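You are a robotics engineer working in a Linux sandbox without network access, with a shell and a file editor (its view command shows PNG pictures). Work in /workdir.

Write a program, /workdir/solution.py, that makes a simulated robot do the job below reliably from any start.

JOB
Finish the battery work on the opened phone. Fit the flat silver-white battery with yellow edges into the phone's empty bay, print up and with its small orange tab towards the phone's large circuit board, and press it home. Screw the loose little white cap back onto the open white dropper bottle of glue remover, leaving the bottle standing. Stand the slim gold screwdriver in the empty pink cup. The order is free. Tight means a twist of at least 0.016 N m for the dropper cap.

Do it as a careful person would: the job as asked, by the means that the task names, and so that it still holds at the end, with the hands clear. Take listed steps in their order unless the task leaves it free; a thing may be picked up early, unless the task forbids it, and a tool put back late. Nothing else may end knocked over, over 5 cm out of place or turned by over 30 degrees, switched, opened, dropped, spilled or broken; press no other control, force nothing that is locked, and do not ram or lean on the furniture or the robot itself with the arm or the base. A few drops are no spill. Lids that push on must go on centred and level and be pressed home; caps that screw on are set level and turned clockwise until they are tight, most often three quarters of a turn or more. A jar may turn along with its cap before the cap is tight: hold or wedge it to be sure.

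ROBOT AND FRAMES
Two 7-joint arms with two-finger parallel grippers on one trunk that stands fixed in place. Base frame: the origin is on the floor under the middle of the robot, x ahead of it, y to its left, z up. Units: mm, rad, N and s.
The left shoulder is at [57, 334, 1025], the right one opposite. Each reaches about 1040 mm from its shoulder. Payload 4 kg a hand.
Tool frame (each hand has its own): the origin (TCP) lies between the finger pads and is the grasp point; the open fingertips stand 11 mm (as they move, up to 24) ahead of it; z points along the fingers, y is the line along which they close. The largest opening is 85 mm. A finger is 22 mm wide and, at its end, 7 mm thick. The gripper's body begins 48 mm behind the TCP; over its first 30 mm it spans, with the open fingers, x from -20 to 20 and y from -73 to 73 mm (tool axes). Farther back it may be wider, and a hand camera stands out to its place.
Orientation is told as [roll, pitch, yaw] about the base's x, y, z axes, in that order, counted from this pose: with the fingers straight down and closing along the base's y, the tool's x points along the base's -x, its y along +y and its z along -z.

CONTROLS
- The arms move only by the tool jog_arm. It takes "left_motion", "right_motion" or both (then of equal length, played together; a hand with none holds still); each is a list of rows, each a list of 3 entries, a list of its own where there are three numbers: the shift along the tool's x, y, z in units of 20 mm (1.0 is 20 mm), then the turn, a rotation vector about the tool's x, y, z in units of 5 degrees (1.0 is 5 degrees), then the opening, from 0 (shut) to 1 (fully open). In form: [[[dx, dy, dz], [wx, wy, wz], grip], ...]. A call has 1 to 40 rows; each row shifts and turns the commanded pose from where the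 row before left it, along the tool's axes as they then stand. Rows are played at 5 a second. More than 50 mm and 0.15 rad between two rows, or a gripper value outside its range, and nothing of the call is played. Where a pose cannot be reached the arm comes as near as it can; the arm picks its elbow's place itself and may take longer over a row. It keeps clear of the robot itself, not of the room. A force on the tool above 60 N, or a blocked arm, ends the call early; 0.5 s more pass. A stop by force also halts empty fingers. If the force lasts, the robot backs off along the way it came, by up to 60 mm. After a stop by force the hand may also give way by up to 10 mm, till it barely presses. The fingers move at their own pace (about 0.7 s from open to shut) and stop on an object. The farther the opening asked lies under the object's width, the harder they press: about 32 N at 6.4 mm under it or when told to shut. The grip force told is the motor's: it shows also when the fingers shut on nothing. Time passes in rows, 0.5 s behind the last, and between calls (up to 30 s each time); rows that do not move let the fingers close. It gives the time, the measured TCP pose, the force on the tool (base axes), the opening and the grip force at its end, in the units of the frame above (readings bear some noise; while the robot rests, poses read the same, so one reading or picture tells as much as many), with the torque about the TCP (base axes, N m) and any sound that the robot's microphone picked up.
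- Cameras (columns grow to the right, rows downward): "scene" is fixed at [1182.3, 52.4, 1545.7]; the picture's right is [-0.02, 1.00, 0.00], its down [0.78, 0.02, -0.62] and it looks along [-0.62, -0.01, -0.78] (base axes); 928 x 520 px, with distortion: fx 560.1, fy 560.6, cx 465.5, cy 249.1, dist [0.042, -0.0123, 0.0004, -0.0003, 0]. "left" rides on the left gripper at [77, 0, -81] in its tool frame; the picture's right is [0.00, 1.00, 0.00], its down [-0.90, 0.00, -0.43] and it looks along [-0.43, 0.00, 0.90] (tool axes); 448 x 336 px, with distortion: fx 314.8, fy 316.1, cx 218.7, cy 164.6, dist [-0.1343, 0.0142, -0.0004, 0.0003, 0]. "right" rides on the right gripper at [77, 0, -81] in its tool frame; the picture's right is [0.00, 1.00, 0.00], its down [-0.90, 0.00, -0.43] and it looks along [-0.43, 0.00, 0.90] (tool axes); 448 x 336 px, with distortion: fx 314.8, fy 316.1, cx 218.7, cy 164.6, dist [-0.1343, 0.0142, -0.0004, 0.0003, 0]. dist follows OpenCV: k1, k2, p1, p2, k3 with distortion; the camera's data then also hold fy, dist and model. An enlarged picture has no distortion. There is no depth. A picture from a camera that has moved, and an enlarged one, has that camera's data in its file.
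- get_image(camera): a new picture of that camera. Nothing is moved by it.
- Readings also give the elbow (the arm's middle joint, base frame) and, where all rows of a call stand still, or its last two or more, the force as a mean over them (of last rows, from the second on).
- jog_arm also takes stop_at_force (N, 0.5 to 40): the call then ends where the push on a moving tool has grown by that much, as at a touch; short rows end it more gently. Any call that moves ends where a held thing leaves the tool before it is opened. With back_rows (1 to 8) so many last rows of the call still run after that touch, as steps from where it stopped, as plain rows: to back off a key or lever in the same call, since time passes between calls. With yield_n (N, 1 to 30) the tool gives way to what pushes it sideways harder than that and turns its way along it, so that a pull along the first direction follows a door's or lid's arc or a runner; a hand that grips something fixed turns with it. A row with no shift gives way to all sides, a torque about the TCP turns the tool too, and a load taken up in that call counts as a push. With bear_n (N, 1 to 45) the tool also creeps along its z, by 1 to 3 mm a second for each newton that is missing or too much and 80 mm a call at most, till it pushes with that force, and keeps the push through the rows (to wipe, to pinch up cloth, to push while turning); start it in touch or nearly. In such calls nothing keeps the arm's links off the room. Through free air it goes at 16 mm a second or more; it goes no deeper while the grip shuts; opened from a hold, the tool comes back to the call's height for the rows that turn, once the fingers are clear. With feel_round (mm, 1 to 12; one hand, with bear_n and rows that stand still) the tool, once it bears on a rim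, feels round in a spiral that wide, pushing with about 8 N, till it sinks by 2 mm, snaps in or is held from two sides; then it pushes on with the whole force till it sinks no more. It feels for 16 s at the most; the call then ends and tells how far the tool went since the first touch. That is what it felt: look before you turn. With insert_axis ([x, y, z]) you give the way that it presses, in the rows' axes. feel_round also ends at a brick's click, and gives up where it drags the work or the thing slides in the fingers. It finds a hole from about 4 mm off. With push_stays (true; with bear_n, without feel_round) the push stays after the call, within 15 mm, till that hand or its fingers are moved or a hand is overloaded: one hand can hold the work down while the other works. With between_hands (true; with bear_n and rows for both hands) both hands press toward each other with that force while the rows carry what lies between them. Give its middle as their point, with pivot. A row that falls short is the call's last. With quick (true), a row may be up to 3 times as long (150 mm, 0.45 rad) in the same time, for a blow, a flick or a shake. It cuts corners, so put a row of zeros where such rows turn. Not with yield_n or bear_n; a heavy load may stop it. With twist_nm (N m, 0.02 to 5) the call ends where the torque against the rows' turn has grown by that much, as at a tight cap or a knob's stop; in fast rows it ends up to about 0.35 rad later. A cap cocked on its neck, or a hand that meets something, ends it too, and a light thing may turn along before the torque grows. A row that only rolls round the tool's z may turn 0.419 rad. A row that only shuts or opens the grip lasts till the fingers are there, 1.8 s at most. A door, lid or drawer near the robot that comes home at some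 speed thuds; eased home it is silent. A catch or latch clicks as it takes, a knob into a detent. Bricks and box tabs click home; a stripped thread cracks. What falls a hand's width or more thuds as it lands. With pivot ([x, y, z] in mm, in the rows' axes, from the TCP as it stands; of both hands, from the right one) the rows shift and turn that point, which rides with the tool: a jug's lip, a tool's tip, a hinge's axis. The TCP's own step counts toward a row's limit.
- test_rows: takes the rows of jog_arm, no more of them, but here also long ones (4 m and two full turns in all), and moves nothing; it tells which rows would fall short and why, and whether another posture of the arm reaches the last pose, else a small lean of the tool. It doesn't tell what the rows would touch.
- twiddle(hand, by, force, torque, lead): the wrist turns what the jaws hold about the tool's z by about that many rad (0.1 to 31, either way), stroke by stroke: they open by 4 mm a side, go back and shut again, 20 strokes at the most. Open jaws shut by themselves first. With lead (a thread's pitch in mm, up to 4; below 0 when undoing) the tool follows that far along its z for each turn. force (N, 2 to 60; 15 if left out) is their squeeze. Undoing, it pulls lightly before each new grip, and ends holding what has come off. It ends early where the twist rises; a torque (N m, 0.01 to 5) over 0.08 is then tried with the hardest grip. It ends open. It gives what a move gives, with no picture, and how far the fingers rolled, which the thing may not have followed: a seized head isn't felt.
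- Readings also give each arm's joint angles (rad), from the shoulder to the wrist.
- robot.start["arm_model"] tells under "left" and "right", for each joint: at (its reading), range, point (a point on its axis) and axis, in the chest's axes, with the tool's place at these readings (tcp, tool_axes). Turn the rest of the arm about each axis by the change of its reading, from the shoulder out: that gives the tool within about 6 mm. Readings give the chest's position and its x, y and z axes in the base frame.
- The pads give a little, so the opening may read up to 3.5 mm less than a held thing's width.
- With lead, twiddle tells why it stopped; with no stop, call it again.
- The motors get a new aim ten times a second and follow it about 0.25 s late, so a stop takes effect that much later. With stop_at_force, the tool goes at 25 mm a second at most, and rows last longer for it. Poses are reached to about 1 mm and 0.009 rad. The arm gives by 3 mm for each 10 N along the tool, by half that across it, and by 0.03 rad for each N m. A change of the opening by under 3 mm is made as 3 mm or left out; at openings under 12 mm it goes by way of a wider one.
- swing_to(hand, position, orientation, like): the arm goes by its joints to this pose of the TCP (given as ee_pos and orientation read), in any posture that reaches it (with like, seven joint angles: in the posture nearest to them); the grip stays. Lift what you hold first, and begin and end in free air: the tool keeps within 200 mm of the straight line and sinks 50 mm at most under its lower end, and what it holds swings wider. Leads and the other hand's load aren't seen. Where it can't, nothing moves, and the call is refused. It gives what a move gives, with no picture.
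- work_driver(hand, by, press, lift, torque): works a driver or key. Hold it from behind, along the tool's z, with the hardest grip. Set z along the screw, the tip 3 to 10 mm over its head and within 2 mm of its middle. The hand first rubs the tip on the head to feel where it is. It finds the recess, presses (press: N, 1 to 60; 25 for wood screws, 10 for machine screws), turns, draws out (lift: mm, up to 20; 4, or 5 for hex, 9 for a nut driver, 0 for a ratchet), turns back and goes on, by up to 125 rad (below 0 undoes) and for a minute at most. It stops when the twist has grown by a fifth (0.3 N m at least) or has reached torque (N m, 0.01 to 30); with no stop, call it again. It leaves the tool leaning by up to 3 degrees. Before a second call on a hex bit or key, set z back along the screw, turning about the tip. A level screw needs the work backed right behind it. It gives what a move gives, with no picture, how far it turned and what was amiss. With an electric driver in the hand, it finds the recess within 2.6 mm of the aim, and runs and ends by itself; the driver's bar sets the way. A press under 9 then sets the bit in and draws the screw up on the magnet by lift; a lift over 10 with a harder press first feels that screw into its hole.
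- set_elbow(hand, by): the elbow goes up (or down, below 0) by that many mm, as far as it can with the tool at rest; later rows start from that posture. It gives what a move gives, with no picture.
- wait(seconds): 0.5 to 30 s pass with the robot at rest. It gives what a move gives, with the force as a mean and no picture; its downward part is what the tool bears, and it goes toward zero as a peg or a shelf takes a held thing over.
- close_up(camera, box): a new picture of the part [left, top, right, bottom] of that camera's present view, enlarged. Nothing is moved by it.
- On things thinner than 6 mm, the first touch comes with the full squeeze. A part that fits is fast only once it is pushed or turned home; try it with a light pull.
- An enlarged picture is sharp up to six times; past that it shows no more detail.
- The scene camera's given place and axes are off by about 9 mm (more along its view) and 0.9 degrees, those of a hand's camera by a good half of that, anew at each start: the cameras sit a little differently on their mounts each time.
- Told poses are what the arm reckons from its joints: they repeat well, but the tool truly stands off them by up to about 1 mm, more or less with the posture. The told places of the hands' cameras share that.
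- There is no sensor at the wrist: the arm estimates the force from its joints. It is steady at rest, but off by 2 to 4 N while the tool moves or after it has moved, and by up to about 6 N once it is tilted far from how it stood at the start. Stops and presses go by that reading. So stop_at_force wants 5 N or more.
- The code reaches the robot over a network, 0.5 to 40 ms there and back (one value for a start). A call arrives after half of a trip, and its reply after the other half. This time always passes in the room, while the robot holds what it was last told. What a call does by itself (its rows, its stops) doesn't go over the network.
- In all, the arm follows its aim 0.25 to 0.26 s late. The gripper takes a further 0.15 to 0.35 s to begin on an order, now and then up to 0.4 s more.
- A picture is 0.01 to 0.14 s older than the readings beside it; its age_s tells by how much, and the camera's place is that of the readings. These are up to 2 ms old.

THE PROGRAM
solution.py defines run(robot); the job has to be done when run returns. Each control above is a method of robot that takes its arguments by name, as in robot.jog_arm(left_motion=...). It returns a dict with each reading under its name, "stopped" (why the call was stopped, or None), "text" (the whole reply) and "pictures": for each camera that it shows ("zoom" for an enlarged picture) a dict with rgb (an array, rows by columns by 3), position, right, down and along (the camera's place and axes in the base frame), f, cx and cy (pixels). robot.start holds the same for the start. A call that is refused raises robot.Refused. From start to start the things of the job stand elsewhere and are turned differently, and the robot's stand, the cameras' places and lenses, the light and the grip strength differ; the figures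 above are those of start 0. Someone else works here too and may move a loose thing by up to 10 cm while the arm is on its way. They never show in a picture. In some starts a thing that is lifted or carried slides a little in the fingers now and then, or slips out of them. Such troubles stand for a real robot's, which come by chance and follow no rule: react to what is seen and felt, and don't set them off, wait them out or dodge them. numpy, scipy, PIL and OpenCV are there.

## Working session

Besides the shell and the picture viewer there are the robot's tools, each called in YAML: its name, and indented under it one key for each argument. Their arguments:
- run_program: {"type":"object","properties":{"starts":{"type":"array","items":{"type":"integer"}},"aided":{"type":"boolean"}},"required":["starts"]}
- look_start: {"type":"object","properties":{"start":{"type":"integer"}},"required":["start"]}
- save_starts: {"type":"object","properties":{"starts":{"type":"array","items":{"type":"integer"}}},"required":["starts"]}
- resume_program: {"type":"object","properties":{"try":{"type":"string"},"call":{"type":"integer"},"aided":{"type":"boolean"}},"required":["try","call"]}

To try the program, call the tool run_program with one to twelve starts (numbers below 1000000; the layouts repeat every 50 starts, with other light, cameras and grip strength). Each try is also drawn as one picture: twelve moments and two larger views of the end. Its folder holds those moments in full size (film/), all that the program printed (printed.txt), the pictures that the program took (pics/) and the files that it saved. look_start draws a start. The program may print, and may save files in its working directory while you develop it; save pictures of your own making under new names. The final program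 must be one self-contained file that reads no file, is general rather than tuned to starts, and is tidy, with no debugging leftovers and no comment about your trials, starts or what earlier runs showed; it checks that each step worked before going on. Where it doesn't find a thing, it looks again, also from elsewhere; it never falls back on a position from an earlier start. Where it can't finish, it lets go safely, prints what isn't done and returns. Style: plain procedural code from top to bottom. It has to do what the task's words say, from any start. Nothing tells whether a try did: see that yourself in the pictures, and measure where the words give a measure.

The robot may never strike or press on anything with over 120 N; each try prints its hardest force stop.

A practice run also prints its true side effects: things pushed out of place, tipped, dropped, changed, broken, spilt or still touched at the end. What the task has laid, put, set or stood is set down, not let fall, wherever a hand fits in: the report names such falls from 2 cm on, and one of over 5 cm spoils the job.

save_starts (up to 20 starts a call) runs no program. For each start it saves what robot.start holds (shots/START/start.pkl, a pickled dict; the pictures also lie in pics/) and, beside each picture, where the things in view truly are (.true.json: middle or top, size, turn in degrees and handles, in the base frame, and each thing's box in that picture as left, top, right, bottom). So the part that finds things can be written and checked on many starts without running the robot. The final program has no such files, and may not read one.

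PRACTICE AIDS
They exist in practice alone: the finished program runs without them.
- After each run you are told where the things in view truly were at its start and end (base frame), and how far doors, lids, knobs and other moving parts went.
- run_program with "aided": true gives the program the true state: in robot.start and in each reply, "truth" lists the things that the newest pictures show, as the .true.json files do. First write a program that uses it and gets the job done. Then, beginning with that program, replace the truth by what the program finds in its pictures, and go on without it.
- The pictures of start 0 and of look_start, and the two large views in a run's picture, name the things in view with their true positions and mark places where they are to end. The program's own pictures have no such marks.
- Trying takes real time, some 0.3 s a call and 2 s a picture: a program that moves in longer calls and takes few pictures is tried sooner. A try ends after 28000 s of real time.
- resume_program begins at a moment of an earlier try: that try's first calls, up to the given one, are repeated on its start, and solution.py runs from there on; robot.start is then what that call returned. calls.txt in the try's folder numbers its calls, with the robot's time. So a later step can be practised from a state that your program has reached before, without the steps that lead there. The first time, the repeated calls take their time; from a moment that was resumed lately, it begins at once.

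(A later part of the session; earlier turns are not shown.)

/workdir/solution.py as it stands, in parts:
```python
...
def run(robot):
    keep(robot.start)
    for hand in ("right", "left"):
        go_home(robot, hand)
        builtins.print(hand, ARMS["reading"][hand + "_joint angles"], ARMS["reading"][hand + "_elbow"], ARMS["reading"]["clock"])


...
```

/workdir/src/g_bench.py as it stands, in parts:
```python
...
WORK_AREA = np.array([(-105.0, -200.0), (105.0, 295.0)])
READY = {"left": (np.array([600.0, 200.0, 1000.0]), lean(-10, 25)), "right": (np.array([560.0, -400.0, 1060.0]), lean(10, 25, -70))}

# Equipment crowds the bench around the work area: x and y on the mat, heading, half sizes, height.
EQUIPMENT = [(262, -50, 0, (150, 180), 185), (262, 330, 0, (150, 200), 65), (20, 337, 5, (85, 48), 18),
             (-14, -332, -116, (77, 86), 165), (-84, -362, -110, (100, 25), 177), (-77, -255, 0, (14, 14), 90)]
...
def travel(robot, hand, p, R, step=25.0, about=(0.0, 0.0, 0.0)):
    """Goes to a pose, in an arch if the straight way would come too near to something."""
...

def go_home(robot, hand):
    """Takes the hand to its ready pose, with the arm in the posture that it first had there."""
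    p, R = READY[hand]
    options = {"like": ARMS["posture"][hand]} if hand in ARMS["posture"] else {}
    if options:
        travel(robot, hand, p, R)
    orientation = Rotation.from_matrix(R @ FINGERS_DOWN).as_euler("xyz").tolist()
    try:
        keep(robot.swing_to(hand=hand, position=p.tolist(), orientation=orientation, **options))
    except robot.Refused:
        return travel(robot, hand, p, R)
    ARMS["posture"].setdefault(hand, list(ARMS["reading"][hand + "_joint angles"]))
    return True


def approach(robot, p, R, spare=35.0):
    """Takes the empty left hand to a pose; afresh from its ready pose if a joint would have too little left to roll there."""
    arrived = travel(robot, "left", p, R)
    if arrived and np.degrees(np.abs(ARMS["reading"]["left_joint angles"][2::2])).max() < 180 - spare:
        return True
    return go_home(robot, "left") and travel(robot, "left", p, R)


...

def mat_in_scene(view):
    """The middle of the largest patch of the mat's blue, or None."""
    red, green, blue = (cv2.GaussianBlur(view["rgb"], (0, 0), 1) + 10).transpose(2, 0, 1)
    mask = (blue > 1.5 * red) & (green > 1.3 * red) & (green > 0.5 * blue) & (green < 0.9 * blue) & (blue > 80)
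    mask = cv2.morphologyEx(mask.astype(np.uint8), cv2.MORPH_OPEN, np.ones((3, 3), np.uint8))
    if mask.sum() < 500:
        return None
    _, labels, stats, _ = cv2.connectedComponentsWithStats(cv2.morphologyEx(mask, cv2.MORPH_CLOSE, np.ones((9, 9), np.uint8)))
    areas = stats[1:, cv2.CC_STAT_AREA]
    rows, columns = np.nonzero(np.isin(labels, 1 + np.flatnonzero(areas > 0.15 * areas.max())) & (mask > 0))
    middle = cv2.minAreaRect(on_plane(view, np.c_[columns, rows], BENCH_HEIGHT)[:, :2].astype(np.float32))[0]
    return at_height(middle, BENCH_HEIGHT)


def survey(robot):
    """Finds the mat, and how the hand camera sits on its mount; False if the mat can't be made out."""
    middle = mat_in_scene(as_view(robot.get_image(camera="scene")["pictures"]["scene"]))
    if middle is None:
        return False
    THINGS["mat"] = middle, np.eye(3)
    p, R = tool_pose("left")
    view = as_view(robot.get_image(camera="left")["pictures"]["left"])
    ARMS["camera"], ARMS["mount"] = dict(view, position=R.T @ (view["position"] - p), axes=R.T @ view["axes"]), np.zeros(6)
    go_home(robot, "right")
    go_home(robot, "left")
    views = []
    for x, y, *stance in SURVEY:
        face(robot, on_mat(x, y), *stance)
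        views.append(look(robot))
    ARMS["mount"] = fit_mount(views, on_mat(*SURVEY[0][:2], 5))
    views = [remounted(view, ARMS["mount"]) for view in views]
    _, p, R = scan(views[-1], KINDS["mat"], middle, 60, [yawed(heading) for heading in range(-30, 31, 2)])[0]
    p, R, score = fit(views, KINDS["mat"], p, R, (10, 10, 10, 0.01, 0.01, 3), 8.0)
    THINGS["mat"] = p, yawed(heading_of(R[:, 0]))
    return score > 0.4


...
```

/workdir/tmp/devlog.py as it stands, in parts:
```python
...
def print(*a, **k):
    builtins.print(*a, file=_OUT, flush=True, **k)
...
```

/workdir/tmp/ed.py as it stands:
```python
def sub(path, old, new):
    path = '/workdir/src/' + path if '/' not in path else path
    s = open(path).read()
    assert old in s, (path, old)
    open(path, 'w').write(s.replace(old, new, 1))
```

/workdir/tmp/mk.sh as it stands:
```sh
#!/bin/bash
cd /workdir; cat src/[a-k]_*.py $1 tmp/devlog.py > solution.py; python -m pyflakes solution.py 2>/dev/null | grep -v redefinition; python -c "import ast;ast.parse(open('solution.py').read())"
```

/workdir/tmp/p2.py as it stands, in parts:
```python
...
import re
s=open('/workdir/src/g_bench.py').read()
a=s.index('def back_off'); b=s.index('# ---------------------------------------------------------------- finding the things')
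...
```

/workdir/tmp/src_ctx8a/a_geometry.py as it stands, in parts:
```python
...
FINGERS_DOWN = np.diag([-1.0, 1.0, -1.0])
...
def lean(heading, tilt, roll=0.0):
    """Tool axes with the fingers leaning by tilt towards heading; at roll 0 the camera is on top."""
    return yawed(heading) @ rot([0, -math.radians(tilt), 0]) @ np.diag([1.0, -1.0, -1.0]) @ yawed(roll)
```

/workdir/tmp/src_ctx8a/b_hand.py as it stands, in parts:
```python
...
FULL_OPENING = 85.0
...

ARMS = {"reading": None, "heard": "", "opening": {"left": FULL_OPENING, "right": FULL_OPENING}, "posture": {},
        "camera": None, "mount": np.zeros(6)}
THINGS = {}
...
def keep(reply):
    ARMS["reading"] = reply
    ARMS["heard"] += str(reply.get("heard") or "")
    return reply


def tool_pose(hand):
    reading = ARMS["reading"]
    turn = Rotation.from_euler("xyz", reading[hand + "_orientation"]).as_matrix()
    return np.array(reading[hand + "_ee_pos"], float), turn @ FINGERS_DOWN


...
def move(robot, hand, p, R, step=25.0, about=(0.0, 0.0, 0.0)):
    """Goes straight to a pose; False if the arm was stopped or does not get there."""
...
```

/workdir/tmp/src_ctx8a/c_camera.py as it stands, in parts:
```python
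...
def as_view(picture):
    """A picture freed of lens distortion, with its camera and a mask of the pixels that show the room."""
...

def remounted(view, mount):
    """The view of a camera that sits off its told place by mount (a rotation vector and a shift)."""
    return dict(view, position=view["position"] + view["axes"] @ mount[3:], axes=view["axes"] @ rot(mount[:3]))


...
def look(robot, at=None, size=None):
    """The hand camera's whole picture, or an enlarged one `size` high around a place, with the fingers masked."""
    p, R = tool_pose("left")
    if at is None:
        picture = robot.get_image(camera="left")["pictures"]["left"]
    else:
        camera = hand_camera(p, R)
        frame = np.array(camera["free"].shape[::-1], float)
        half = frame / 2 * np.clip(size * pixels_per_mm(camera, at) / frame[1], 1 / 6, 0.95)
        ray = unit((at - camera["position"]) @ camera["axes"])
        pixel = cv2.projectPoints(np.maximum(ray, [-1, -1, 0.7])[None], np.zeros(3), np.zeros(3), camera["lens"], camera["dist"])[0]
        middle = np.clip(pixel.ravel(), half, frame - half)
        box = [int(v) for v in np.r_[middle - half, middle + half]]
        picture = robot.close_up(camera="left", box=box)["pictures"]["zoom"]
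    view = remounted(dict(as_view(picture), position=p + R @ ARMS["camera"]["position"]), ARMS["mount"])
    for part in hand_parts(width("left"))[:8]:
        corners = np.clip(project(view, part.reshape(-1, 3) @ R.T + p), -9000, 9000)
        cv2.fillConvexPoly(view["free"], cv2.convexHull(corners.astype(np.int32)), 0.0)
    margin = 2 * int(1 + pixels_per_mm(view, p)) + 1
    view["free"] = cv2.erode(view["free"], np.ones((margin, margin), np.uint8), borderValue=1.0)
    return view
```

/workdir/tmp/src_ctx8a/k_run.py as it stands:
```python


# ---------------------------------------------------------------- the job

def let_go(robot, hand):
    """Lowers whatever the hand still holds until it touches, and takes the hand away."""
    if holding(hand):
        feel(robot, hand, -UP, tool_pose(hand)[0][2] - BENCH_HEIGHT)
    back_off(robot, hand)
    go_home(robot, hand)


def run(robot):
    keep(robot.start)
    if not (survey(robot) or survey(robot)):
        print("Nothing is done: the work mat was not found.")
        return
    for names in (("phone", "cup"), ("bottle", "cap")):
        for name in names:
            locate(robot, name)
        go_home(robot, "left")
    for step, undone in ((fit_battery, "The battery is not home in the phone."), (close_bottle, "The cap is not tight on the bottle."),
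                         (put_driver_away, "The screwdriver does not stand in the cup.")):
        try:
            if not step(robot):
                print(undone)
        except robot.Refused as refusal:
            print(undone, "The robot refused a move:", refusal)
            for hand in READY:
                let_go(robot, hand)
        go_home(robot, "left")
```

run_program:
  starts: [0,29,39,33,21]
  aided: true

```text
start 0: the program ran to its end; ended at 10 s after 2 calls; force stops 0; side effects: none; picture: runs/045_start0/film.png
truly, at the start (base frame, mm): opened phone middle [851.0, 13.0, 772.0], turned -99.0 degrees; glue remover bottle middle [759.0, 213.0, 779.0], turned 88.0 degrees; precision screwdriver middle [775.0, -103.0, 767.0], turned 0.0 degrees; cup top [856.0, -107.0, 767.0], turned 150.0 degrees; warm preset key middle [770.0, -274.0, 868.0], slid to -0.0 (shut 0.0, open 2.0); temperature up key middle [783.0, -245.0, 868.0], slid to -0.0 (shut 0.0, open 2.0); temperature down key middle [793.0, -223.0, 868.0], slid to -0.0 (shut 0.0, open 2.0); hot air handpiece middle [780.0, -339.0, 854.0], turned -108.0 degrees; station power switch middle [768.0, -273.0, 829.0], turned to 12.0 degrees (shut -12.0, open 12.0); air flow dial middle [783.0, -232.0, 834.0], turned to 120.0 degrees (shut 0.0, open 240.0)
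truly, at the end (base frame, mm): opened phone middle [851.0, 13.0, 772.0], turned -99.0 degrees; glue remover bottle middle [759.0, 213.0, 779.0], turned 88.0 degrees; precision screwdriver middle [775.0, -103.0, 767.0], turned 0.0 degrees; dropper cap middle [790.0, 250.0, 770.0], turned -90.0 degrees; hot air handpiece middle [780.0, -339.0, 854.0], turned -108.0 degrees; warm preset key middle [770.0, -274.0, 868.0], slid to -0.0 (shut 0.0, open 2.0); phone battery middle [817.0, 135.0, 765.0], turned -90.0 degrees; near clamp screw middle [786.0, 343.0, 772.0], turned to -0.0 degrees (shut -3240.0, open 3240.0); station power switch middle [768.0, -273.0, 829.0], turned to 12.0 degrees (shut -12.0, open 12.0); charging port board middle [782.0, 24.0, 768.0], turned -99.0 degrees; near holder jaw middle [834.0, 349.0, 776.0], slid to 0.0 (shut -18.0, open 18.0); foam scrap middle [897.0, 198.0, 761.0], turned -90.0 degrees; hot air station middle [838.0, -301.0, 843.0], turned -114.0 degrees; repair mat middle [851.0, 26.0, 761.0], turned -88.0 degrees; board holder middle [868.0, 365.0, 770.0], turned -83.0 degrees; far holder jaw middle [903.0, 358.0, 776.0], slid to 0.0 (shut -18.0, open 18.0)
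truly, parts that move: warm preset key slides from 0 (shut) to 2 (open) mm: -0 at the start, -0 to -0 on the way, -0 at the end; temperature up key slides from 0 (shut) to 2 (open) mm: -0 at the start, -0 to -0 on the way, -0 at the end; temperature down key slides from 0 (shut) to 2 (open) mm: -0 at the start, -0 to -0 on the way, -0 at the end; station power switch turns from -12 (shut) to 12 (open) degrees: 12 at the start, 12 to 12 on the way, 12 at the end; air flow dial turns from 0 (shut) to 240 (open) degrees: 120 at the start, 120 to 120 on the way, 120 at the end; near clamp screw turns from -3240 (shut) to 3240 (open) degrees: -0 at the start, -0 to -0 on the way, -0 at the end; near holder jaw slides from -18 (shut) to 18 (open) mm: 0 at the start, 0 to 0 on the way, 0 at the end; far holder jaw slides from -18 (shut) to 18 (open) mm: 0 at the start, 0 to 0 on the way, 0 at the end
right [-0.302, 0.202, -0.063, 1.681, -0.211, 0.867, 1.744] [138.9, -360.0, 1437.0] 3.0
left [0.628, 0.37, 0.52, 1.696, -0.281, 0.698, 0.18] [189.1, 244.1, 1416.1] 9.6

start 29: the program ran to its end; ended at 10 s after 2 calls; force stops 0; side effects: none; picture: runs/045_start29/film.png
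truly, at the start (base frame, mm): opened phone middle [901.0, -87.0, 772.0], turned -99.0 degrees; glue remover bottle middle [915.0, 124.0, 779.0], turned 9.0 degrees; precision screwdriver middle [825.0, -203.0, 767.0], turned 0.0 degrees; cup top [875.0, -210.0, 767.0], turned -90.0 degrees; temperature down key middle [843.0, -323.0, 868.0], slid to -0.0 (shut 0.0, open 2.0); dropper cap middle [840.0, 150.0, 770.0], turned -90.0 degrees; air flow dial middle [833.0, -332.0, 834.0], turned to 120.0 degrees (shut 0.0, open 240.0); near clamp screw middle [836.0, 243.0, 772.0], turned to -0.0 degrees (shut -3240.0, open 3240.0); station power switch middle [818.0, -373.0, 829.0], turned to 12.0 degrees (shut -12.0, open 12.0); hot air handpiece middle [830.0, -439.0, 854.0], turned -108.0 degrees; tape scrap middle [869.0, 127.0, 760.0], turned -90.0 degrees; phone battery middle [867.0, 35.0, 765.0], turned -90.0 degrees; charging port board middle [832.0, -76.0, 768.0], turned -99.0 degrees; pen cup middle [875.0, -210.0, 793.0], turned -90.0 degrees; near holder jaw middle [884.0, 249.0, 776.0], slid to 0.0 (shut -18.0, open 18.0)
truly, at the end (base frame, mm): opened phone middle [901.0, -87.0, 772.0], turned -99.0 degrees; glue remover bottle middle [915.0, 124.0, 779.0], turned 9.0 degrees; precision screwdriver middle [825.0, -203.0, 767.0], turned 0.0 degrees; cup top [875.0, -210.0, 767.0], turned -90.0 degrees; warm preset key middle [820.0, -374.0, 868.0], slid to -0.0 (shut 0.0, open 2.0); near clamp screw middle [836.0, 243.0, 772.0], turned to -0.0 degrees (shut -3240.0, open 3240.0); hot air handpiece middle [830.0, -439.0, 854.0], turned -108.0 degrees; temperature up key middle [833.0, -345.0, 868.0], slid to -0.0 (shut 0.0, open 2.0); dropper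 cap middle [840.0, 150.0, 770.0], turned -90.0 degrees; station power switch middle [818.0, -373.0, 829.0], turned to 12.0 degrees (shut -12.0, open 12.0); temperature down key middle [843.0, -323.0, 868.0], slid to -0.0 (shut 0.0, open 2.0); air flow dial middle [833.0, -332.0, 834.0], turned to 120.0 degrees (shut 0.0, open 240.0); near holder jaw middle [884.0, 249.0, 776.0], slid to 0.0 (shut -18.0, open 18.0); tape scrap middle [869.0, 127.0, 760.0], turned -90.0 degrees; phone battery middle [867.0, 35.0, 765.0], turned -90.0 degrees; board holder middle [918.0, 265.0, 770.0], turned -83.0 degrees
truly, parts that move: temperature down key slides from 0 (shut) to 2 (open) mm: -0 at the start, -0 to -0 on the way, -0 at the end; air flow dial turns from 0 (shut) to 240 (open) degrees: 120 at the start, 120 to 120 on the way, 120 at the end; near clamp screw turns from -3240 (shut) to 3240 (open) degrees: -0 at the start, -0 to -0 on the way, -0 at the end; station power switch turns from -12 (shut) to 12 (open) degrees: 12 at the start, 12 to 12 on the way, 12 at the end; near holder jaw slides from -18 (shut) to 18 (open) mm: 0 at the start, 0 to 0 on the way, 0 at the end; warm preset key slides from 0 (shut) to 2 (open) mm: -0 at the start, -0 to -0 on the way, -0 at the end; temperature up key slides from 0 (shut) to 2 (open) mm: -0 at the start, -0 to -0 on the way, -0 at the end
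right [-0.415, 0.211, -0.204, 1.674, -0.162, 0.866, 1.7] [137.0, -369.9, 1435.9] 3.0
left [0.822, 0.415, 0.806, 1.707, -0.475, 0.735, 0.337] [184.0, 208.0, 1407.9] 9.8

start 39: the program ran to its end; ended at 20 s after 2 calls; force stops 0; side effects: none; picture: runs/045_start39/film.png
truly, at the start (base frame, mm): opened phone middle [901.0, -87.0, 772.0], turned -99.0 degrees; glue remover bottle middle [905.0, 121.0, 779.0], turned 118.0 degrees; precision screwdriver middle [825.0, -203.0, 767.0], turned 0.0 degrees; cup top [875.0, -210.0, 767.0], turned -90.0 degrees; warm preset key middle [820.0, -374.0, 868.0], slid to -0.0 (shut 0.0, open 2.0); hot air handpiece middle [830.0, -439.0, 854.0], turned -108.0 degrees; station power switch middle [818.0, -373.0, 829.0], turned to 12.0 degrees (shut -12.0, open 12.0); air flow dial middle [833.0, -332.0, 834.0], turned to 120.0 degrees (shut 0.0, open 240.0); hot air station middle [888.0, -401.0, 843.0], turned -114.0 degrees; earthing lead middle [794.0, -400.0, 701.0]; pen cup middle [875.0, -210.0, 793.0], turned -90.0 degrees; glue wad middle [881.0, -244.0, 763.0], turned -91.0 degrees; charging port board middle [832.0, -76.0, 768.0], turned -99.0 degrees; steel bracket middle [928.0, -308.0, 760.0], turned -90.0 degrees
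truly, at the end (base frame, mm): opened phone middle [901.0, -87.0, 772.0], turned -99.0 degrees; glue remover bottle middle [905.0, 121.0, 779.0], turned 118.0 degrees; precision screwdriver middle [825.0, -203.0, 767.0], turned 0.0 degrees; cup top [875.0, -210.0, 767.0], turned -90.0 degrees; warm preset key middle [820.0, -374.0, 868.0], slid to -0.0 (shut 0.0, open 2.0); near clamp screw middle [836.0, 243.0, 772.0], turned to -0.0 degrees (shut -3240.0, open 3240.0); hot air handpiece middle [830.0, -439.0, 854.0], turned -108.0 degrees; temperature up key middle [833.0, -345.0, 868.0], slid to -0.0 (shut 0.0, open 2.0); dropper cap middle [840.0, 150.0, 770.0], turned -90.0 degrees; station power switch middle [818.0, -373.0, 829.0], turned to 12.0 degrees (shut -12.0, open 12.0); temperature down key middle [843.0, -323.0, 868.0], slid to -0.0 (shut 0.0, open 2.0); air flow dial middle [833.0, -332.0, 834.0], turned to 120.0 degrees (shut 0.0, open 240.0); near holder jaw middle [884.0, 249.0, 776.0], slid to 0.0 (shut -18.0, open 18.0); ribbon cable middle [825.0, 390.0, 761.0], turned 0.0 degrees; phone battery middle [867.0, 35.0, 765.0], turned -90.0 degrees; board holder middle [918.0, 265.0, 770.0], turned -83.0 degrees
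truly, parts that move: warm preset key slides from 0 (shut) to 2 (open) mm: -0 at the start, -0 to -0 on the way, -0 at the end; station power switch turns from -12 (shut) to 12 (open) degrees: 12 at the start, 12 to 12 on the way, 12 at the end; air flow dial turns from 0 (shut) to 240 (open) degrees: 120 at the start, 120 to 120 on the way, 120 at the end; near clamp screw turns from -3240 (shut) to 3240 (open) degrees: -0 at the start, -0 to -0 on the way, -0 at the end; near holder jaw slides from -18 (shut) to 18 (open) mm: 0 at the start, 0 to 0 on the way, 0 at the end; temperature up key slides from 0 (shut) to 2 (open) mm: -0 at the start, -0 to -0 on the way, -0 at the end; temperature down key slides from 0 (shut) to 2 (open) mm: -0 at the start, -0 to -0 on the way, -0 at the end
right [-0.77, 0.262, -0.66, 1.665, 0.023, 0.853, 1.539] [131.1, -408.0, 1432.0] 13.0
left [0.824, 0.415, 0.81, 1.705, -0.476, 0.742, 0.337] [183.9, 206.8, 1407.8] 19.9

start 33: the program ran to its end; ended at 11 s after 2 calls; force stops 0; side effects: none; picture: runs/045_start33/film.png
truly, at the start (base frame, mm): opened phone middle [851.0, -37.0, 772.0], turned -99.0 degrees; glue remover bottle middle [842.0, 208.0, 779.0], turned -52.0 degrees; precision screwdriver middle [775.0, -153.0, 767.0], turned 0.0 degrees; cup top [845.0, -148.0, 767.0], turned 52.0 degrees; warm preset key middle [770.0, -324.0, 868.0], slid to -0.0 (shut 0.0, open 2.0); temperature up key middle [783.0, -295.0, 868.0], slid to -0.0 (shut 0.0, open 2.0); temperature down key middle [793.0, -273.0, 868.0], slid to -0.0 (shut 0.0, open 2.0); air flow dial middle [783.0, -282.0, 834.0], turned to 120.0 degrees (shut 0.0, open 240.0); station power switch middle [768.0, -323.0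, 829.0], turned to 12.0 degrees (shut -12.0, open 12.0); near clamp screw middle [786.0, 293.0, 772.0], turned to -0.0 degrees (shut -3240.0, open 3240.0); hot air handpiece middle [780.0, -389.0, 854.0], turned -108.0 degrees; dropper cap middle [790.0, 200.0, 770.0], turned -90.0 degrees; tape scrap middle [819.0, 177.0, 760.0], turned -90.0 degrees; near holder jaw middle [834.0, 299.0, 776.0], slid to 0.0 (shut -18.0, open 18.0); phone battery middle [817.0, 85.0, 765.0], turned -90.0 degrees; hot air station middle [838.0, -351.0, 843.0], turned -114.0 degrees
truly, at the end (base frame, mm): opened phone middle [851.0, -37.0, 772.0], turned -99.0 degrees; glue remover bottle middle [842.0, 208.0, 779.0], turned -52.0 degrees; precision screwdriver middle [775.0, -153.0, 767.0], turned 0.0 degrees; cup top [845.0, -148.0, 767.0], turned 52.0 degrees; warm preset key middle [770.0, -324.0, 868.0], slid to -0.0 (shut 0.0, open 2.0); hot air handpiece middle [780.0, -389.0, 854.0], turned -108.0 degrees; dropper cap middle [790.0, 200.0, 770.0], turned -90.0 degrees; near clamp screw middle [786.0, 293.0, 772.0], turned to -0.0 degrees (shut -3240.0, open 3240.0); temperature up key middle [783.0, -295.0, 868.0], slid to -0.0 (shut 0.0, open 2.0); station power switch middle [768.0, -323.0, 829.0], turned to 12.0 degrees (shut -12.0, open 12.0); tape scrap middle [819.0, 177.0, 760.0], turned -90.0 degrees; phone battery middle [817.0, 85.0, 765.0], turned -90.0 degrees; near holder jaw middle [834.0, 299.0, 776.0], slid to 0.0 (shut -18.0, open 18.0); air flow dial middle [783.0, -282.0, 834.0], turned to 120.0 degrees (shut 0.0, open 240.0); charging port board middle [782.0, -26.0, 768.0], turned -99.0 degrees; hot air station middle [838.0, -351.0, 843.0], turned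 -114.0 degrees
truly, parts that move: warm preset key slides from 0 (shut) to 2 (open) mm: -0 at the start, -0 to -0 on the way, -0 at the end; temperature up key slides from 0 (shut) to 2 (open) mm: -0 at the start, -0 to -0 on the way, -0 at the end; temperature down key slides from 0 (shut) to 2 (open) mm: -0 at the start, -0 to -0 on the way, -0 at the end; air flow dial turns from 0 (shut) to 240 (open) degrees: 120 at the start, 120 to 120 on the way, 120 at the end; station power switch turns from -12 (shut) to 12 (open) degrees: 12 at the start, 12 to 12 on the way, 12 at the end; near clamp screw turns from -3240 (shut) to 3240 (open) degrees: -0 at the start, -0 to -0 on the way, -0 at the end; near holder jaw slides from -18 (shut) to 18 (open) mm: 0 at the start, 0 to 0 on the way, 0 at the end
right [-0.408, 0.211, -0.197, 1.67, -0.161, 0.871, 1.7] [137.8, -370.0, 1436.1] 3.0
left [0.003, 0.374, -0.34, 1.672, 0.269, 0.695, -0.288] [211.1, 334.8, 1417.0] 11.1

start 21: the program ran to its end; ended at 11 s after 2 calls; force stops 0; side effects: none; picture: runs/045_start21/film.png
truly, at the start (base frame, mm): opened phone middle [801.0, -37.0, 772.0], turned -99.0 degrees; glue remover bottle middle [725.0, 233.0, 779.0], turned -14.0 degrees; precision screwdriver middle [725.0, -153.0, 767.0], turned 0.0 degrees; cup top [775.0, -160.0, 767.0], turned -90.0 degrees; temperature down key middle [743.0, -273.0, 868.0], slid to -0.0 (shut 0.0, open 2.0); temperature up key middle [733.0, -295.0, 868.0], slid to -0.0 (shut 0.0, open 2.0); warm preset key middle [720.0, -324.0, 868.0], slid to -0.0 (shut 0.0, open 2.0); air flow dial middle [733.0, -282.0, 834.0], turned to 120.0 degrees (shut 0.0, open 240.0); station power switch middle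 [718.0, -323.0, 829.0], turned to 12.0 degrees (shut -12.0, open 12.0); hot air handpiece middle [730.0, -389.0, 854.0], turned -108.0 degrees; pen cup middle [775.0, -160.0, 793.0], turned -90.0 degrees; charging port board middle [732.0, -26.0, 768.0], turned -99.0 degrees; glue wad middle [781.0, -194.0, 763.0], turned -91.0 degrees; hot air station middle [788.0, -351.0, 843.0], turned -114.0 degrees; near clamp screw middle [736.0, 293.0, 772.0], turned to -0.0 degrees (shut -3240.0, open 3240.0); dropper cap middle [740.0, 200.0, 770.0], turned -90.0 degrees
truly, at the end (base frame, mm): opened phone middle [801.0, -37.0, 772.0], turned -99.0 degrees; glue remover bottle middle [725.0, 233.0, 779.0], turned -14.0 degrees; precision screwdriver middle [725.0, -153.0, 767.0], turned 0.0 degrees; cup top [775.0, -160.0, 767.0], turned -90.0 degrees; warm preset key middle [720.0, -324.0, 868.0], slid to -0.0 (shut 0.0, open 2.0); hot air handpiece middle [730.0, -389.0, 854.0], turned -108.0 degrees; dropper cap middle [740.0, 200.0, 770.0], turned -90.0 degrees; temperature up key middle [733.0, -295.0, 868.0], slid to -0.0 (shut 0.0, open 2.0); near clamp screw middle [736.0, 293.0, 772.0], turned to -0.0 degrees (shut -3240.0, open 3240.0); station power switch middle [718.0, -323.0, 829.0], turned to 12.0 degrees (shut -12.0, open 12.0); near holder jaw middle [784.0, 299.0, 776.0], slid to 0.0 (shut -18.0, open 18.0); phone battery middle [767.0, 85.0, 765.0], turned -90.0 degrees; air flow dial middle [733.0, -282.0, 834.0], turned to 120.0 degrees (shut 0.0, open 240.0); hot air station middle [788.0, -351.0, 843.0], turned -114.0 degrees; board holder middle [818.0, 315.0, 770.0], turned -83.0 degrees; foam scrap middle [847.0, 148.0, 761.0], turned -90.0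 degrees
truly, parts that move: temperature down key slides from 0 (shut) to 2 (open) mm: -0 at the start, -0 to -0 on the way, -0 at the end; temperature up key slides from 0 (shut) to 2 (open) mm: -0 at the start, -0 to -0 on the way, -0 at the end; warm preset key slides from 0 (shut) to 2 (open) mm: -0 at the start, -0 to -0 on the way, -0 at the end; air flow dial turns from 0 (shut) to 240 (open) degrees: 120 at the start, 120 to 120 on the way, 120 at the end; station power switch turns from -12 (shut) to 12 (open) degrees: 12 at the start, 12 to 12 on the way, 12 at the end; near clamp screw turns from -3240 (shut) to 3240 (open) degrees: -0 at the start, -0 to -0 on the way, -0 at the end; near holder jaw slides from -18 (shut) to 18 (open) mm: 0 at the start, 0 to 0 on the way, 0 at the end
right [-0.408, 0.211, -0.195, 1.676, -0.164, 0.864, 1.702] [136.9, -369.0, 1437.0] 2.9
left [0.822, 0.414, 0.805, 1.71, -0.476, 0.735, 0.342] [183.2, 208.0, 1408.1] 10.6
```

```bash
cd /workdir && cp -r src tmp/src_ctx9a && python - <<'E'
import sys; sys.path.insert(0,'tmp')
from ed import sub
sub('src/b_hand.py','''"right": FULL_OPENING}, "posture": {},
        "camera": None, "mount": np.zeros(6)}''','''"right": FULL_OPENING},
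        "camera": None, "mount": np.zeros(6)}''')
sub('src/g_bench.py','''READY = {"left": (np.array([600.0, 200.0, 1000.0]), lean(-10, 25)), "right": (np.array([560.0, -400.0, 1060.0]), lean(10, 25, -70))}
''','''READY = {"left": (np.array([600.0, 200.0, 1000.0]), lean(-10, 25)), "right": (np.array([560.0, -400.0, 1060.0]), lean(10, 25, -70))}
READY_JOINTS = {"left": [0.25, 0.35, 0.0, 1.68, 0.05, 0.68, -0.1], "right": [-0.25, 0.2, 0.0, 1.68, -0.23, 0.87, 1.76]}
OVERLOOK = np.array([650.0, 150.0, 1050.0]), lean(-25, 50)
''')
sub('src/g_bench.py','''def go_home(robot, hand):
    """Takes the hand to its ready pose, with the arm in the posture that it first had there."""
    p, R = READY[hand]
    options = {"like": ARMS["posture"][hand]} if hand in ARMS["posture"] else {}
    if options:
        travel(robot, hand, p, R)
    orientation = Rotation.from_matrix(R @ FINGERS_DOWN).as_euler("xyz").tolist()
    try:
        keep(robot.swing_to(hand=hand, position=p.tolist(), orientation=orientation, **options))
    except robot.Refused:
        return travel(robot, hand, p, R)
    ARMS["posture"].setdefault(hand, list(ARMS["reading"][hand + "_joint angles"]))
    return True
''','''def swing_home(robot, hand):
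    """Swings the hand through free air to its ready pose, with the arm's joints far from their limits."""
    p, R = READY[hand]
    orientation = Rotation.from_matrix(R @ FINGERS_DOWN).as_euler("xyz").tolist()
    try:
        keep(robot.swing_to(hand=hand, position=p.tolist(), orientation=orientation, like=READY_JOINTS[hand]))
    except robot.Refused:
        move(robot, hand, p, R)


def go_home(robot, hand):
    travel(robot, hand, *READY[hand])
    swing_home(robot, hand)
''')
sub('src/g_bench.py','''    return go_home(robot, "left") and travel(robot, "left", p, R)''','''    go_home(robot, "left")
    return travel(robot, "left", p, R)''')
sub('src/g_bench.py','def mat_in_scene(view):','def mat_in(view):')
sub('src/g_bench.py','''def survey(robot):
    """Finds the mat, and how the hand camera sits on its mount; False if the mat can't be made out."""
    middle = mat_in_scene(as_view(robot.get_image(camera="scene")["pictures"]["scene"]))
    if middle is None:
        return False
    THINGS["mat"] = middle, np.eye(3)
    p, R = tool_pose("left")
    view = as_view(robot.get_image(camera="left")["pictures"]["left"])
    ARMS["camera"], ARMS["mount"] = dict(view, position=R.T @ (view["position"] - p), axes=R.T @ view["axes"]), np.zeros(6)
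    go_home(robot, "right")
    go_home(robot, "left")
    views = []
''','''def survey(robot, camera):
    """Finds the mat, at first roughly with that camera, and how the hand camera sits on its mount; False if that fails."""
    move(robot, "left", *OVERLOOK)
    middle = mat_in(photograph(robot, camera))
    if middle is None:
        return False
    THINGS["mat"] = middle, np.eye(3)
    view, (p, R) = photograph(robot, "left"), tool_pose("left")
    ARMS["camera"], ARMS["mount"] = dict(view, position=R.T @ (view["position"] - p), axes=R.T @ view["axes"]), np.zeros(6)
    views = []
''')
sub('src/c_camera.py','''def remounted(view, mount):''','''def photograph(robot, camera):
    return as_view(robot.get_image(camera=camera)["pictures"][camera])


def remounted(view, mount):''')
sub('src/c_camera.py','''        picture = robot.get_image(camera="left")["pictures"]["left"]
    else:''','''        view = photograph(robot, "left")
    else:''')
sub('src/c_camera.py','''        picture = robot.close_up(camera="left", box=box)["pictures"]["zoom"]
    view = remounted(dict(as_view(picture), position''','''        view = as_view(robot.close_up(camera="left", box=box)["pictures"]["zoom"])
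    view = remounted(dict(view, position''')
sub('src/k_run.py','''    if not (survey(robot) or survey(robot)):''','''    for hand in ("right", "left"):
        swing_home(robot, hand)
    if not (survey(robot, "scene") or survey(robot, "left")):''')
E
cat > tmp/t_home.py <<'E'
def run(robot):
    keep(robot.start)
    for hand in ("right", "left"):
        swing_home(robot, hand)
        builtins.print(hand, ARMS["reading"][hand + "_joint angles"], ARMS["reading"]["clock"])
    move(robot, "left", *OVERLOOK)
    builtins.print(mat_in(photograph(robot, "scene")), mat_in(photograph(robot, "left")), survey(robot, "left"), THINGS["mat"][0])
E
tmp/mk.sh tmp/t_home.py
```

```text
(no output)
```

run_program:
  starts: [39,21]
  aided: true

```text
start 39: the program ran to its end; ended at 41 s after 22 calls; force stops 0; side effects: none; picture: runs/046_start39/film.png
truly, at the start (base frame, mm): opened phone middle [901.0, -87.0, 772.0], turned -99.0 degrees; glue remover bottle middle [905.0, 121.0, 779.0], turned 118.0 degrees; precision screwdriver middle [825.0, -203.0, 767.0], turned 0.0 degrees; cup top [875.0, -210.0, 767.0], turned -90.0 degrees; warm preset key middle [820.0, -374.0, 868.0], slid to -0.0 (shut 0.0, open 2.0); hot air handpiece middle [830.0, -439.0, 854.0], turned -108.0 degrees; station power switch middle [818.0, -373.0, 829.0], turned to 12.0 degrees (shut -12.0, open 12.0); air flow dial middle [833.0, -332.0, 834.0], turned to 120.0 degrees (shut 0.0, open 240.0); hot air station middle [888.0, -401.0, 843.0], turned -114.0 degrees; earthing lead middle [794.0, -400.0, 701.0]; pen cup middle [875.0, -210.0, 793.0], turned -90.0 degrees; glue wad middle [881.0, -244.0, 763.0], turned -91.0 degrees; charging port board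 middle [832.0, -76.0, 768.0], turned -99.0 degrees; steel bracket middle [928.0, -308.0, 760.0], turned -90.0 degrees
truly, at the end (base frame, mm): opened phone middle [901.0, -87.0, 772.0], turned -99.0 degrees; glue remover bottle middle [905.0, 121.0, 779.0], turned 118.0 degrees; precision screwdriver middle [825.0, -203.0, 767.0], turned 0.0 degrees; cup top [875.0, -210.0, 767.0], turned -90.0 degrees; charging port board middle [832.0, -76.0, 768.0], turned -99.0 degrees; phone battery middle [867.0, 35.0, 765.0], turned -90.0 degrees; repair mat middle [901.0, -74.0, 761.0], turned -88.0 degrees; main board middle [956.0, -96.0, 776.0], turned -99.0 degrees; phone back cover middle [962.0, -44.0, 767.0], turned -87.0 degrees; glue tube middle [1053.0, -55.0, 867.0], turned -90.0 degrees; volume key middle [908.0, -150.0, 764.0], turned -90.0 degrees; sim tray middle [965.0, -21.0, 765.0], turned -104.0 degrees; pen cup middle [875.0, -210.0, 793.0], turned -90.0 degrees; flat screwdriver middle [1059.0, -7.0, 845.0], turned -90.0 degrees; tape scrap middle [869.0, 127.0, 760.0], turned -90.0 degrees; dropper cap middle [840.0, 150.0, 770.0], turned -90.0 degrees
truly, parts that move: warm preset key slides from 0 (shut) to 2 (open) mm: -0 at the start, -0 to -0 on the way, -0 at the end; station power switch turns from -12 (shut) to 12 (open) degrees: 12 at the start, 12 to 12 on the way, 12 at the end; air flow dial turns from 0 (shut) to 240 (open) degrees: 120 at the start, 120 to 120 on the way, 120 at the end; near clamp screw turns from -3240 (shut) to 3240 (open) degrees: -0 at the start, -0 to -0 on the way, -0 at the end; near holder jaw slides from -18 (shut) to 18 (open) mm: 0 at the start, 0 to 0 on the way, 0 at the end; temperature down key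 slides from 0 (shut) to 2 (open) mm: -0 at the start, -0 to -0 on the way, -0 at the end; far holder jaw slides from -18 (shut) to 18 (open) mm: 0 at the start, 0 to 0 on the way, 0 at the end
right [-0.244, 0.199, 0.007, 1.682, -0.232, 0.871, 1.754] 13.6
left [0.265, 0.349, 0.017, 1.681, 0.045, 0.679, -0.105] 21.8
[915.27 -65.99 760.  ] [899.35 -77.27 760.  ] True [902.42 -75.35 761.96]

start 21: the program ran to its end; ended at 31 s after 22 calls; force stops 0; side effects: none; picture: runs/046_start21/film.png
truly, at the start (base frame, mm): opened phone middle [801.0, -37.0, 772.0], turned -99.0 degrees; glue remover bottle middle [725.0, 233.0, 779.0], turned -14.0 degrees; precision screwdriver middle [725.0, -153.0, 767.0], turned 0.0 degrees; cup top [775.0, -160.0, 767.0], turned -90.0 degrees; temperature down key middle [743.0, -273.0, 868.0], slid to -0.0 (shut 0.0, open 2.0); temperature up key middle [733.0, -295.0, 868.0], slid to -0.0 (shut 0.0, open 2.0); warm preset key middle [720.0, -324.0, 868.0], slid to -0.0 (shut 0.0, open 2.0); air flow dial middle [733.0, -282.0, 834.0], turned to 120.0 degrees (shut 0.0, open 240.0); station power switch middle [718.0, -323.0, 829.0], turned to 12.0 degrees (shut -12.0, open 12.0); hot air handpiece middle [730.0, -389.0, 854.0], turned -108.0 degrees; pen cup middle [775.0, -160.0, 793.0], turned -90.0 degrees; charging port board middle [732.0, -26.0, 768.0], turned -99.0 degrees; glue wad middle [781.0, -194.0, 763.0], turned -91.0 degrees; hot air station middle [788.0, -351.0, 843.0], turned -114.0 degrees; near clamp screw middle [736.0, 293.0, 772.0], turned to -0.0 degrees (shut -3240.0, open 3240.0); dropper cap middle [740.0, 200.0, 770.0], turned -90.0 degrees
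truly, at the end (base frame, mm): opened phone middle [801.0, -37.0, 772.0], turned -99.0 degrees; glue remover bottle middle [725.0, 233.0, 779.0], turned -14.0 degrees; precision screwdriver middle [725.0, -153.0, 767.0], turned 0.0 degrees; cup top [775.0, -160.0, 767.0], turned -90.0 degrees; charging port board middle [732.0, -26.0, 768.0], turned -99.0 degrees; phone battery middle [767.0, 85.0, 765.0], turned -90.0 degrees; repair mat middle [801.0, -24.0, 761.0], turned -88.0 degrees; warm preset key middle [720.0, -324.0, 868.0], slid to -0.0 (shut 0.0, open 2.0); hot air handpiece middle [730.0, -389.0, 854.0], turned -108.0 degrees; main board middle [856.0, -46.0, 776.0], turned -99.0 degrees; glue tube middle [953.0, -5.0, 867.0], turned -90.0 degrees; phone back cover middle [862.0, 6.0, 767.0], turned -87.0 degrees; sim tray middle [865.0, 29.0, 765.0], turned -104.0 degrees; volume key middle [808.0, -100.0, 764.0], turned -90.0 degrees; pen cup middle [775.0, -160.0, 793.0], turned -90.0 degrees; temperature up key middle [733.0, -295.0, 868.0], slid to -0.0 (shut 0.0, open 2.0)
truly, parts that move: temperature down key slides from 0 (shut) to 2 (open) mm: -0 at the start, -0 to -0 on the way, -0 at the end; temperature up key slides from 0 (shut) to 2 (open) mm: -0 at the start, -0 to -0 on the way, -0 at the end; warm preset key slides from 0 (shut) to 2 (open) mm: -0 at the start, -0 to -0 on the way, -0 at the end; air flow dial turns from 0 (shut) to 240 (open) degrees: 120 at the start, 120 to 120 on the way, 120 at the end; station power switch turns from -12 (shut) to 12 (open) degrees: 12 at the start, 12 to 12 on the way, 12 at the end; near clamp screw turns from -3240 (shut) to 3240 (open) degrees: -0 at the start, -0 to -0 on the way, -0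 at the end; near holder jaw slides from -18 (shut) to 18 (open) mm: 0 at the start, 0 to 0 on the way, 0 at the end; far holder jaw slides from -18 (shut) to 18 (open) mm: 0 at the start, 0 to 0 on the way, 0 at the end
right [-0.288, 0.204, -0.045, 1.677, -0.218, 0.873, 1.751] 3.0
left [0.26, 0.347, 0.009, 1.688, 0.054, 0.672, -0.112] 11.9
[789.97 -16.5  760.  ] [807.15 -27.34 760.  ] True [801.93 -24.78 762.56]
```

```bash
cd /workdir && tmp/mk.sh
```

```text
(no output)
```

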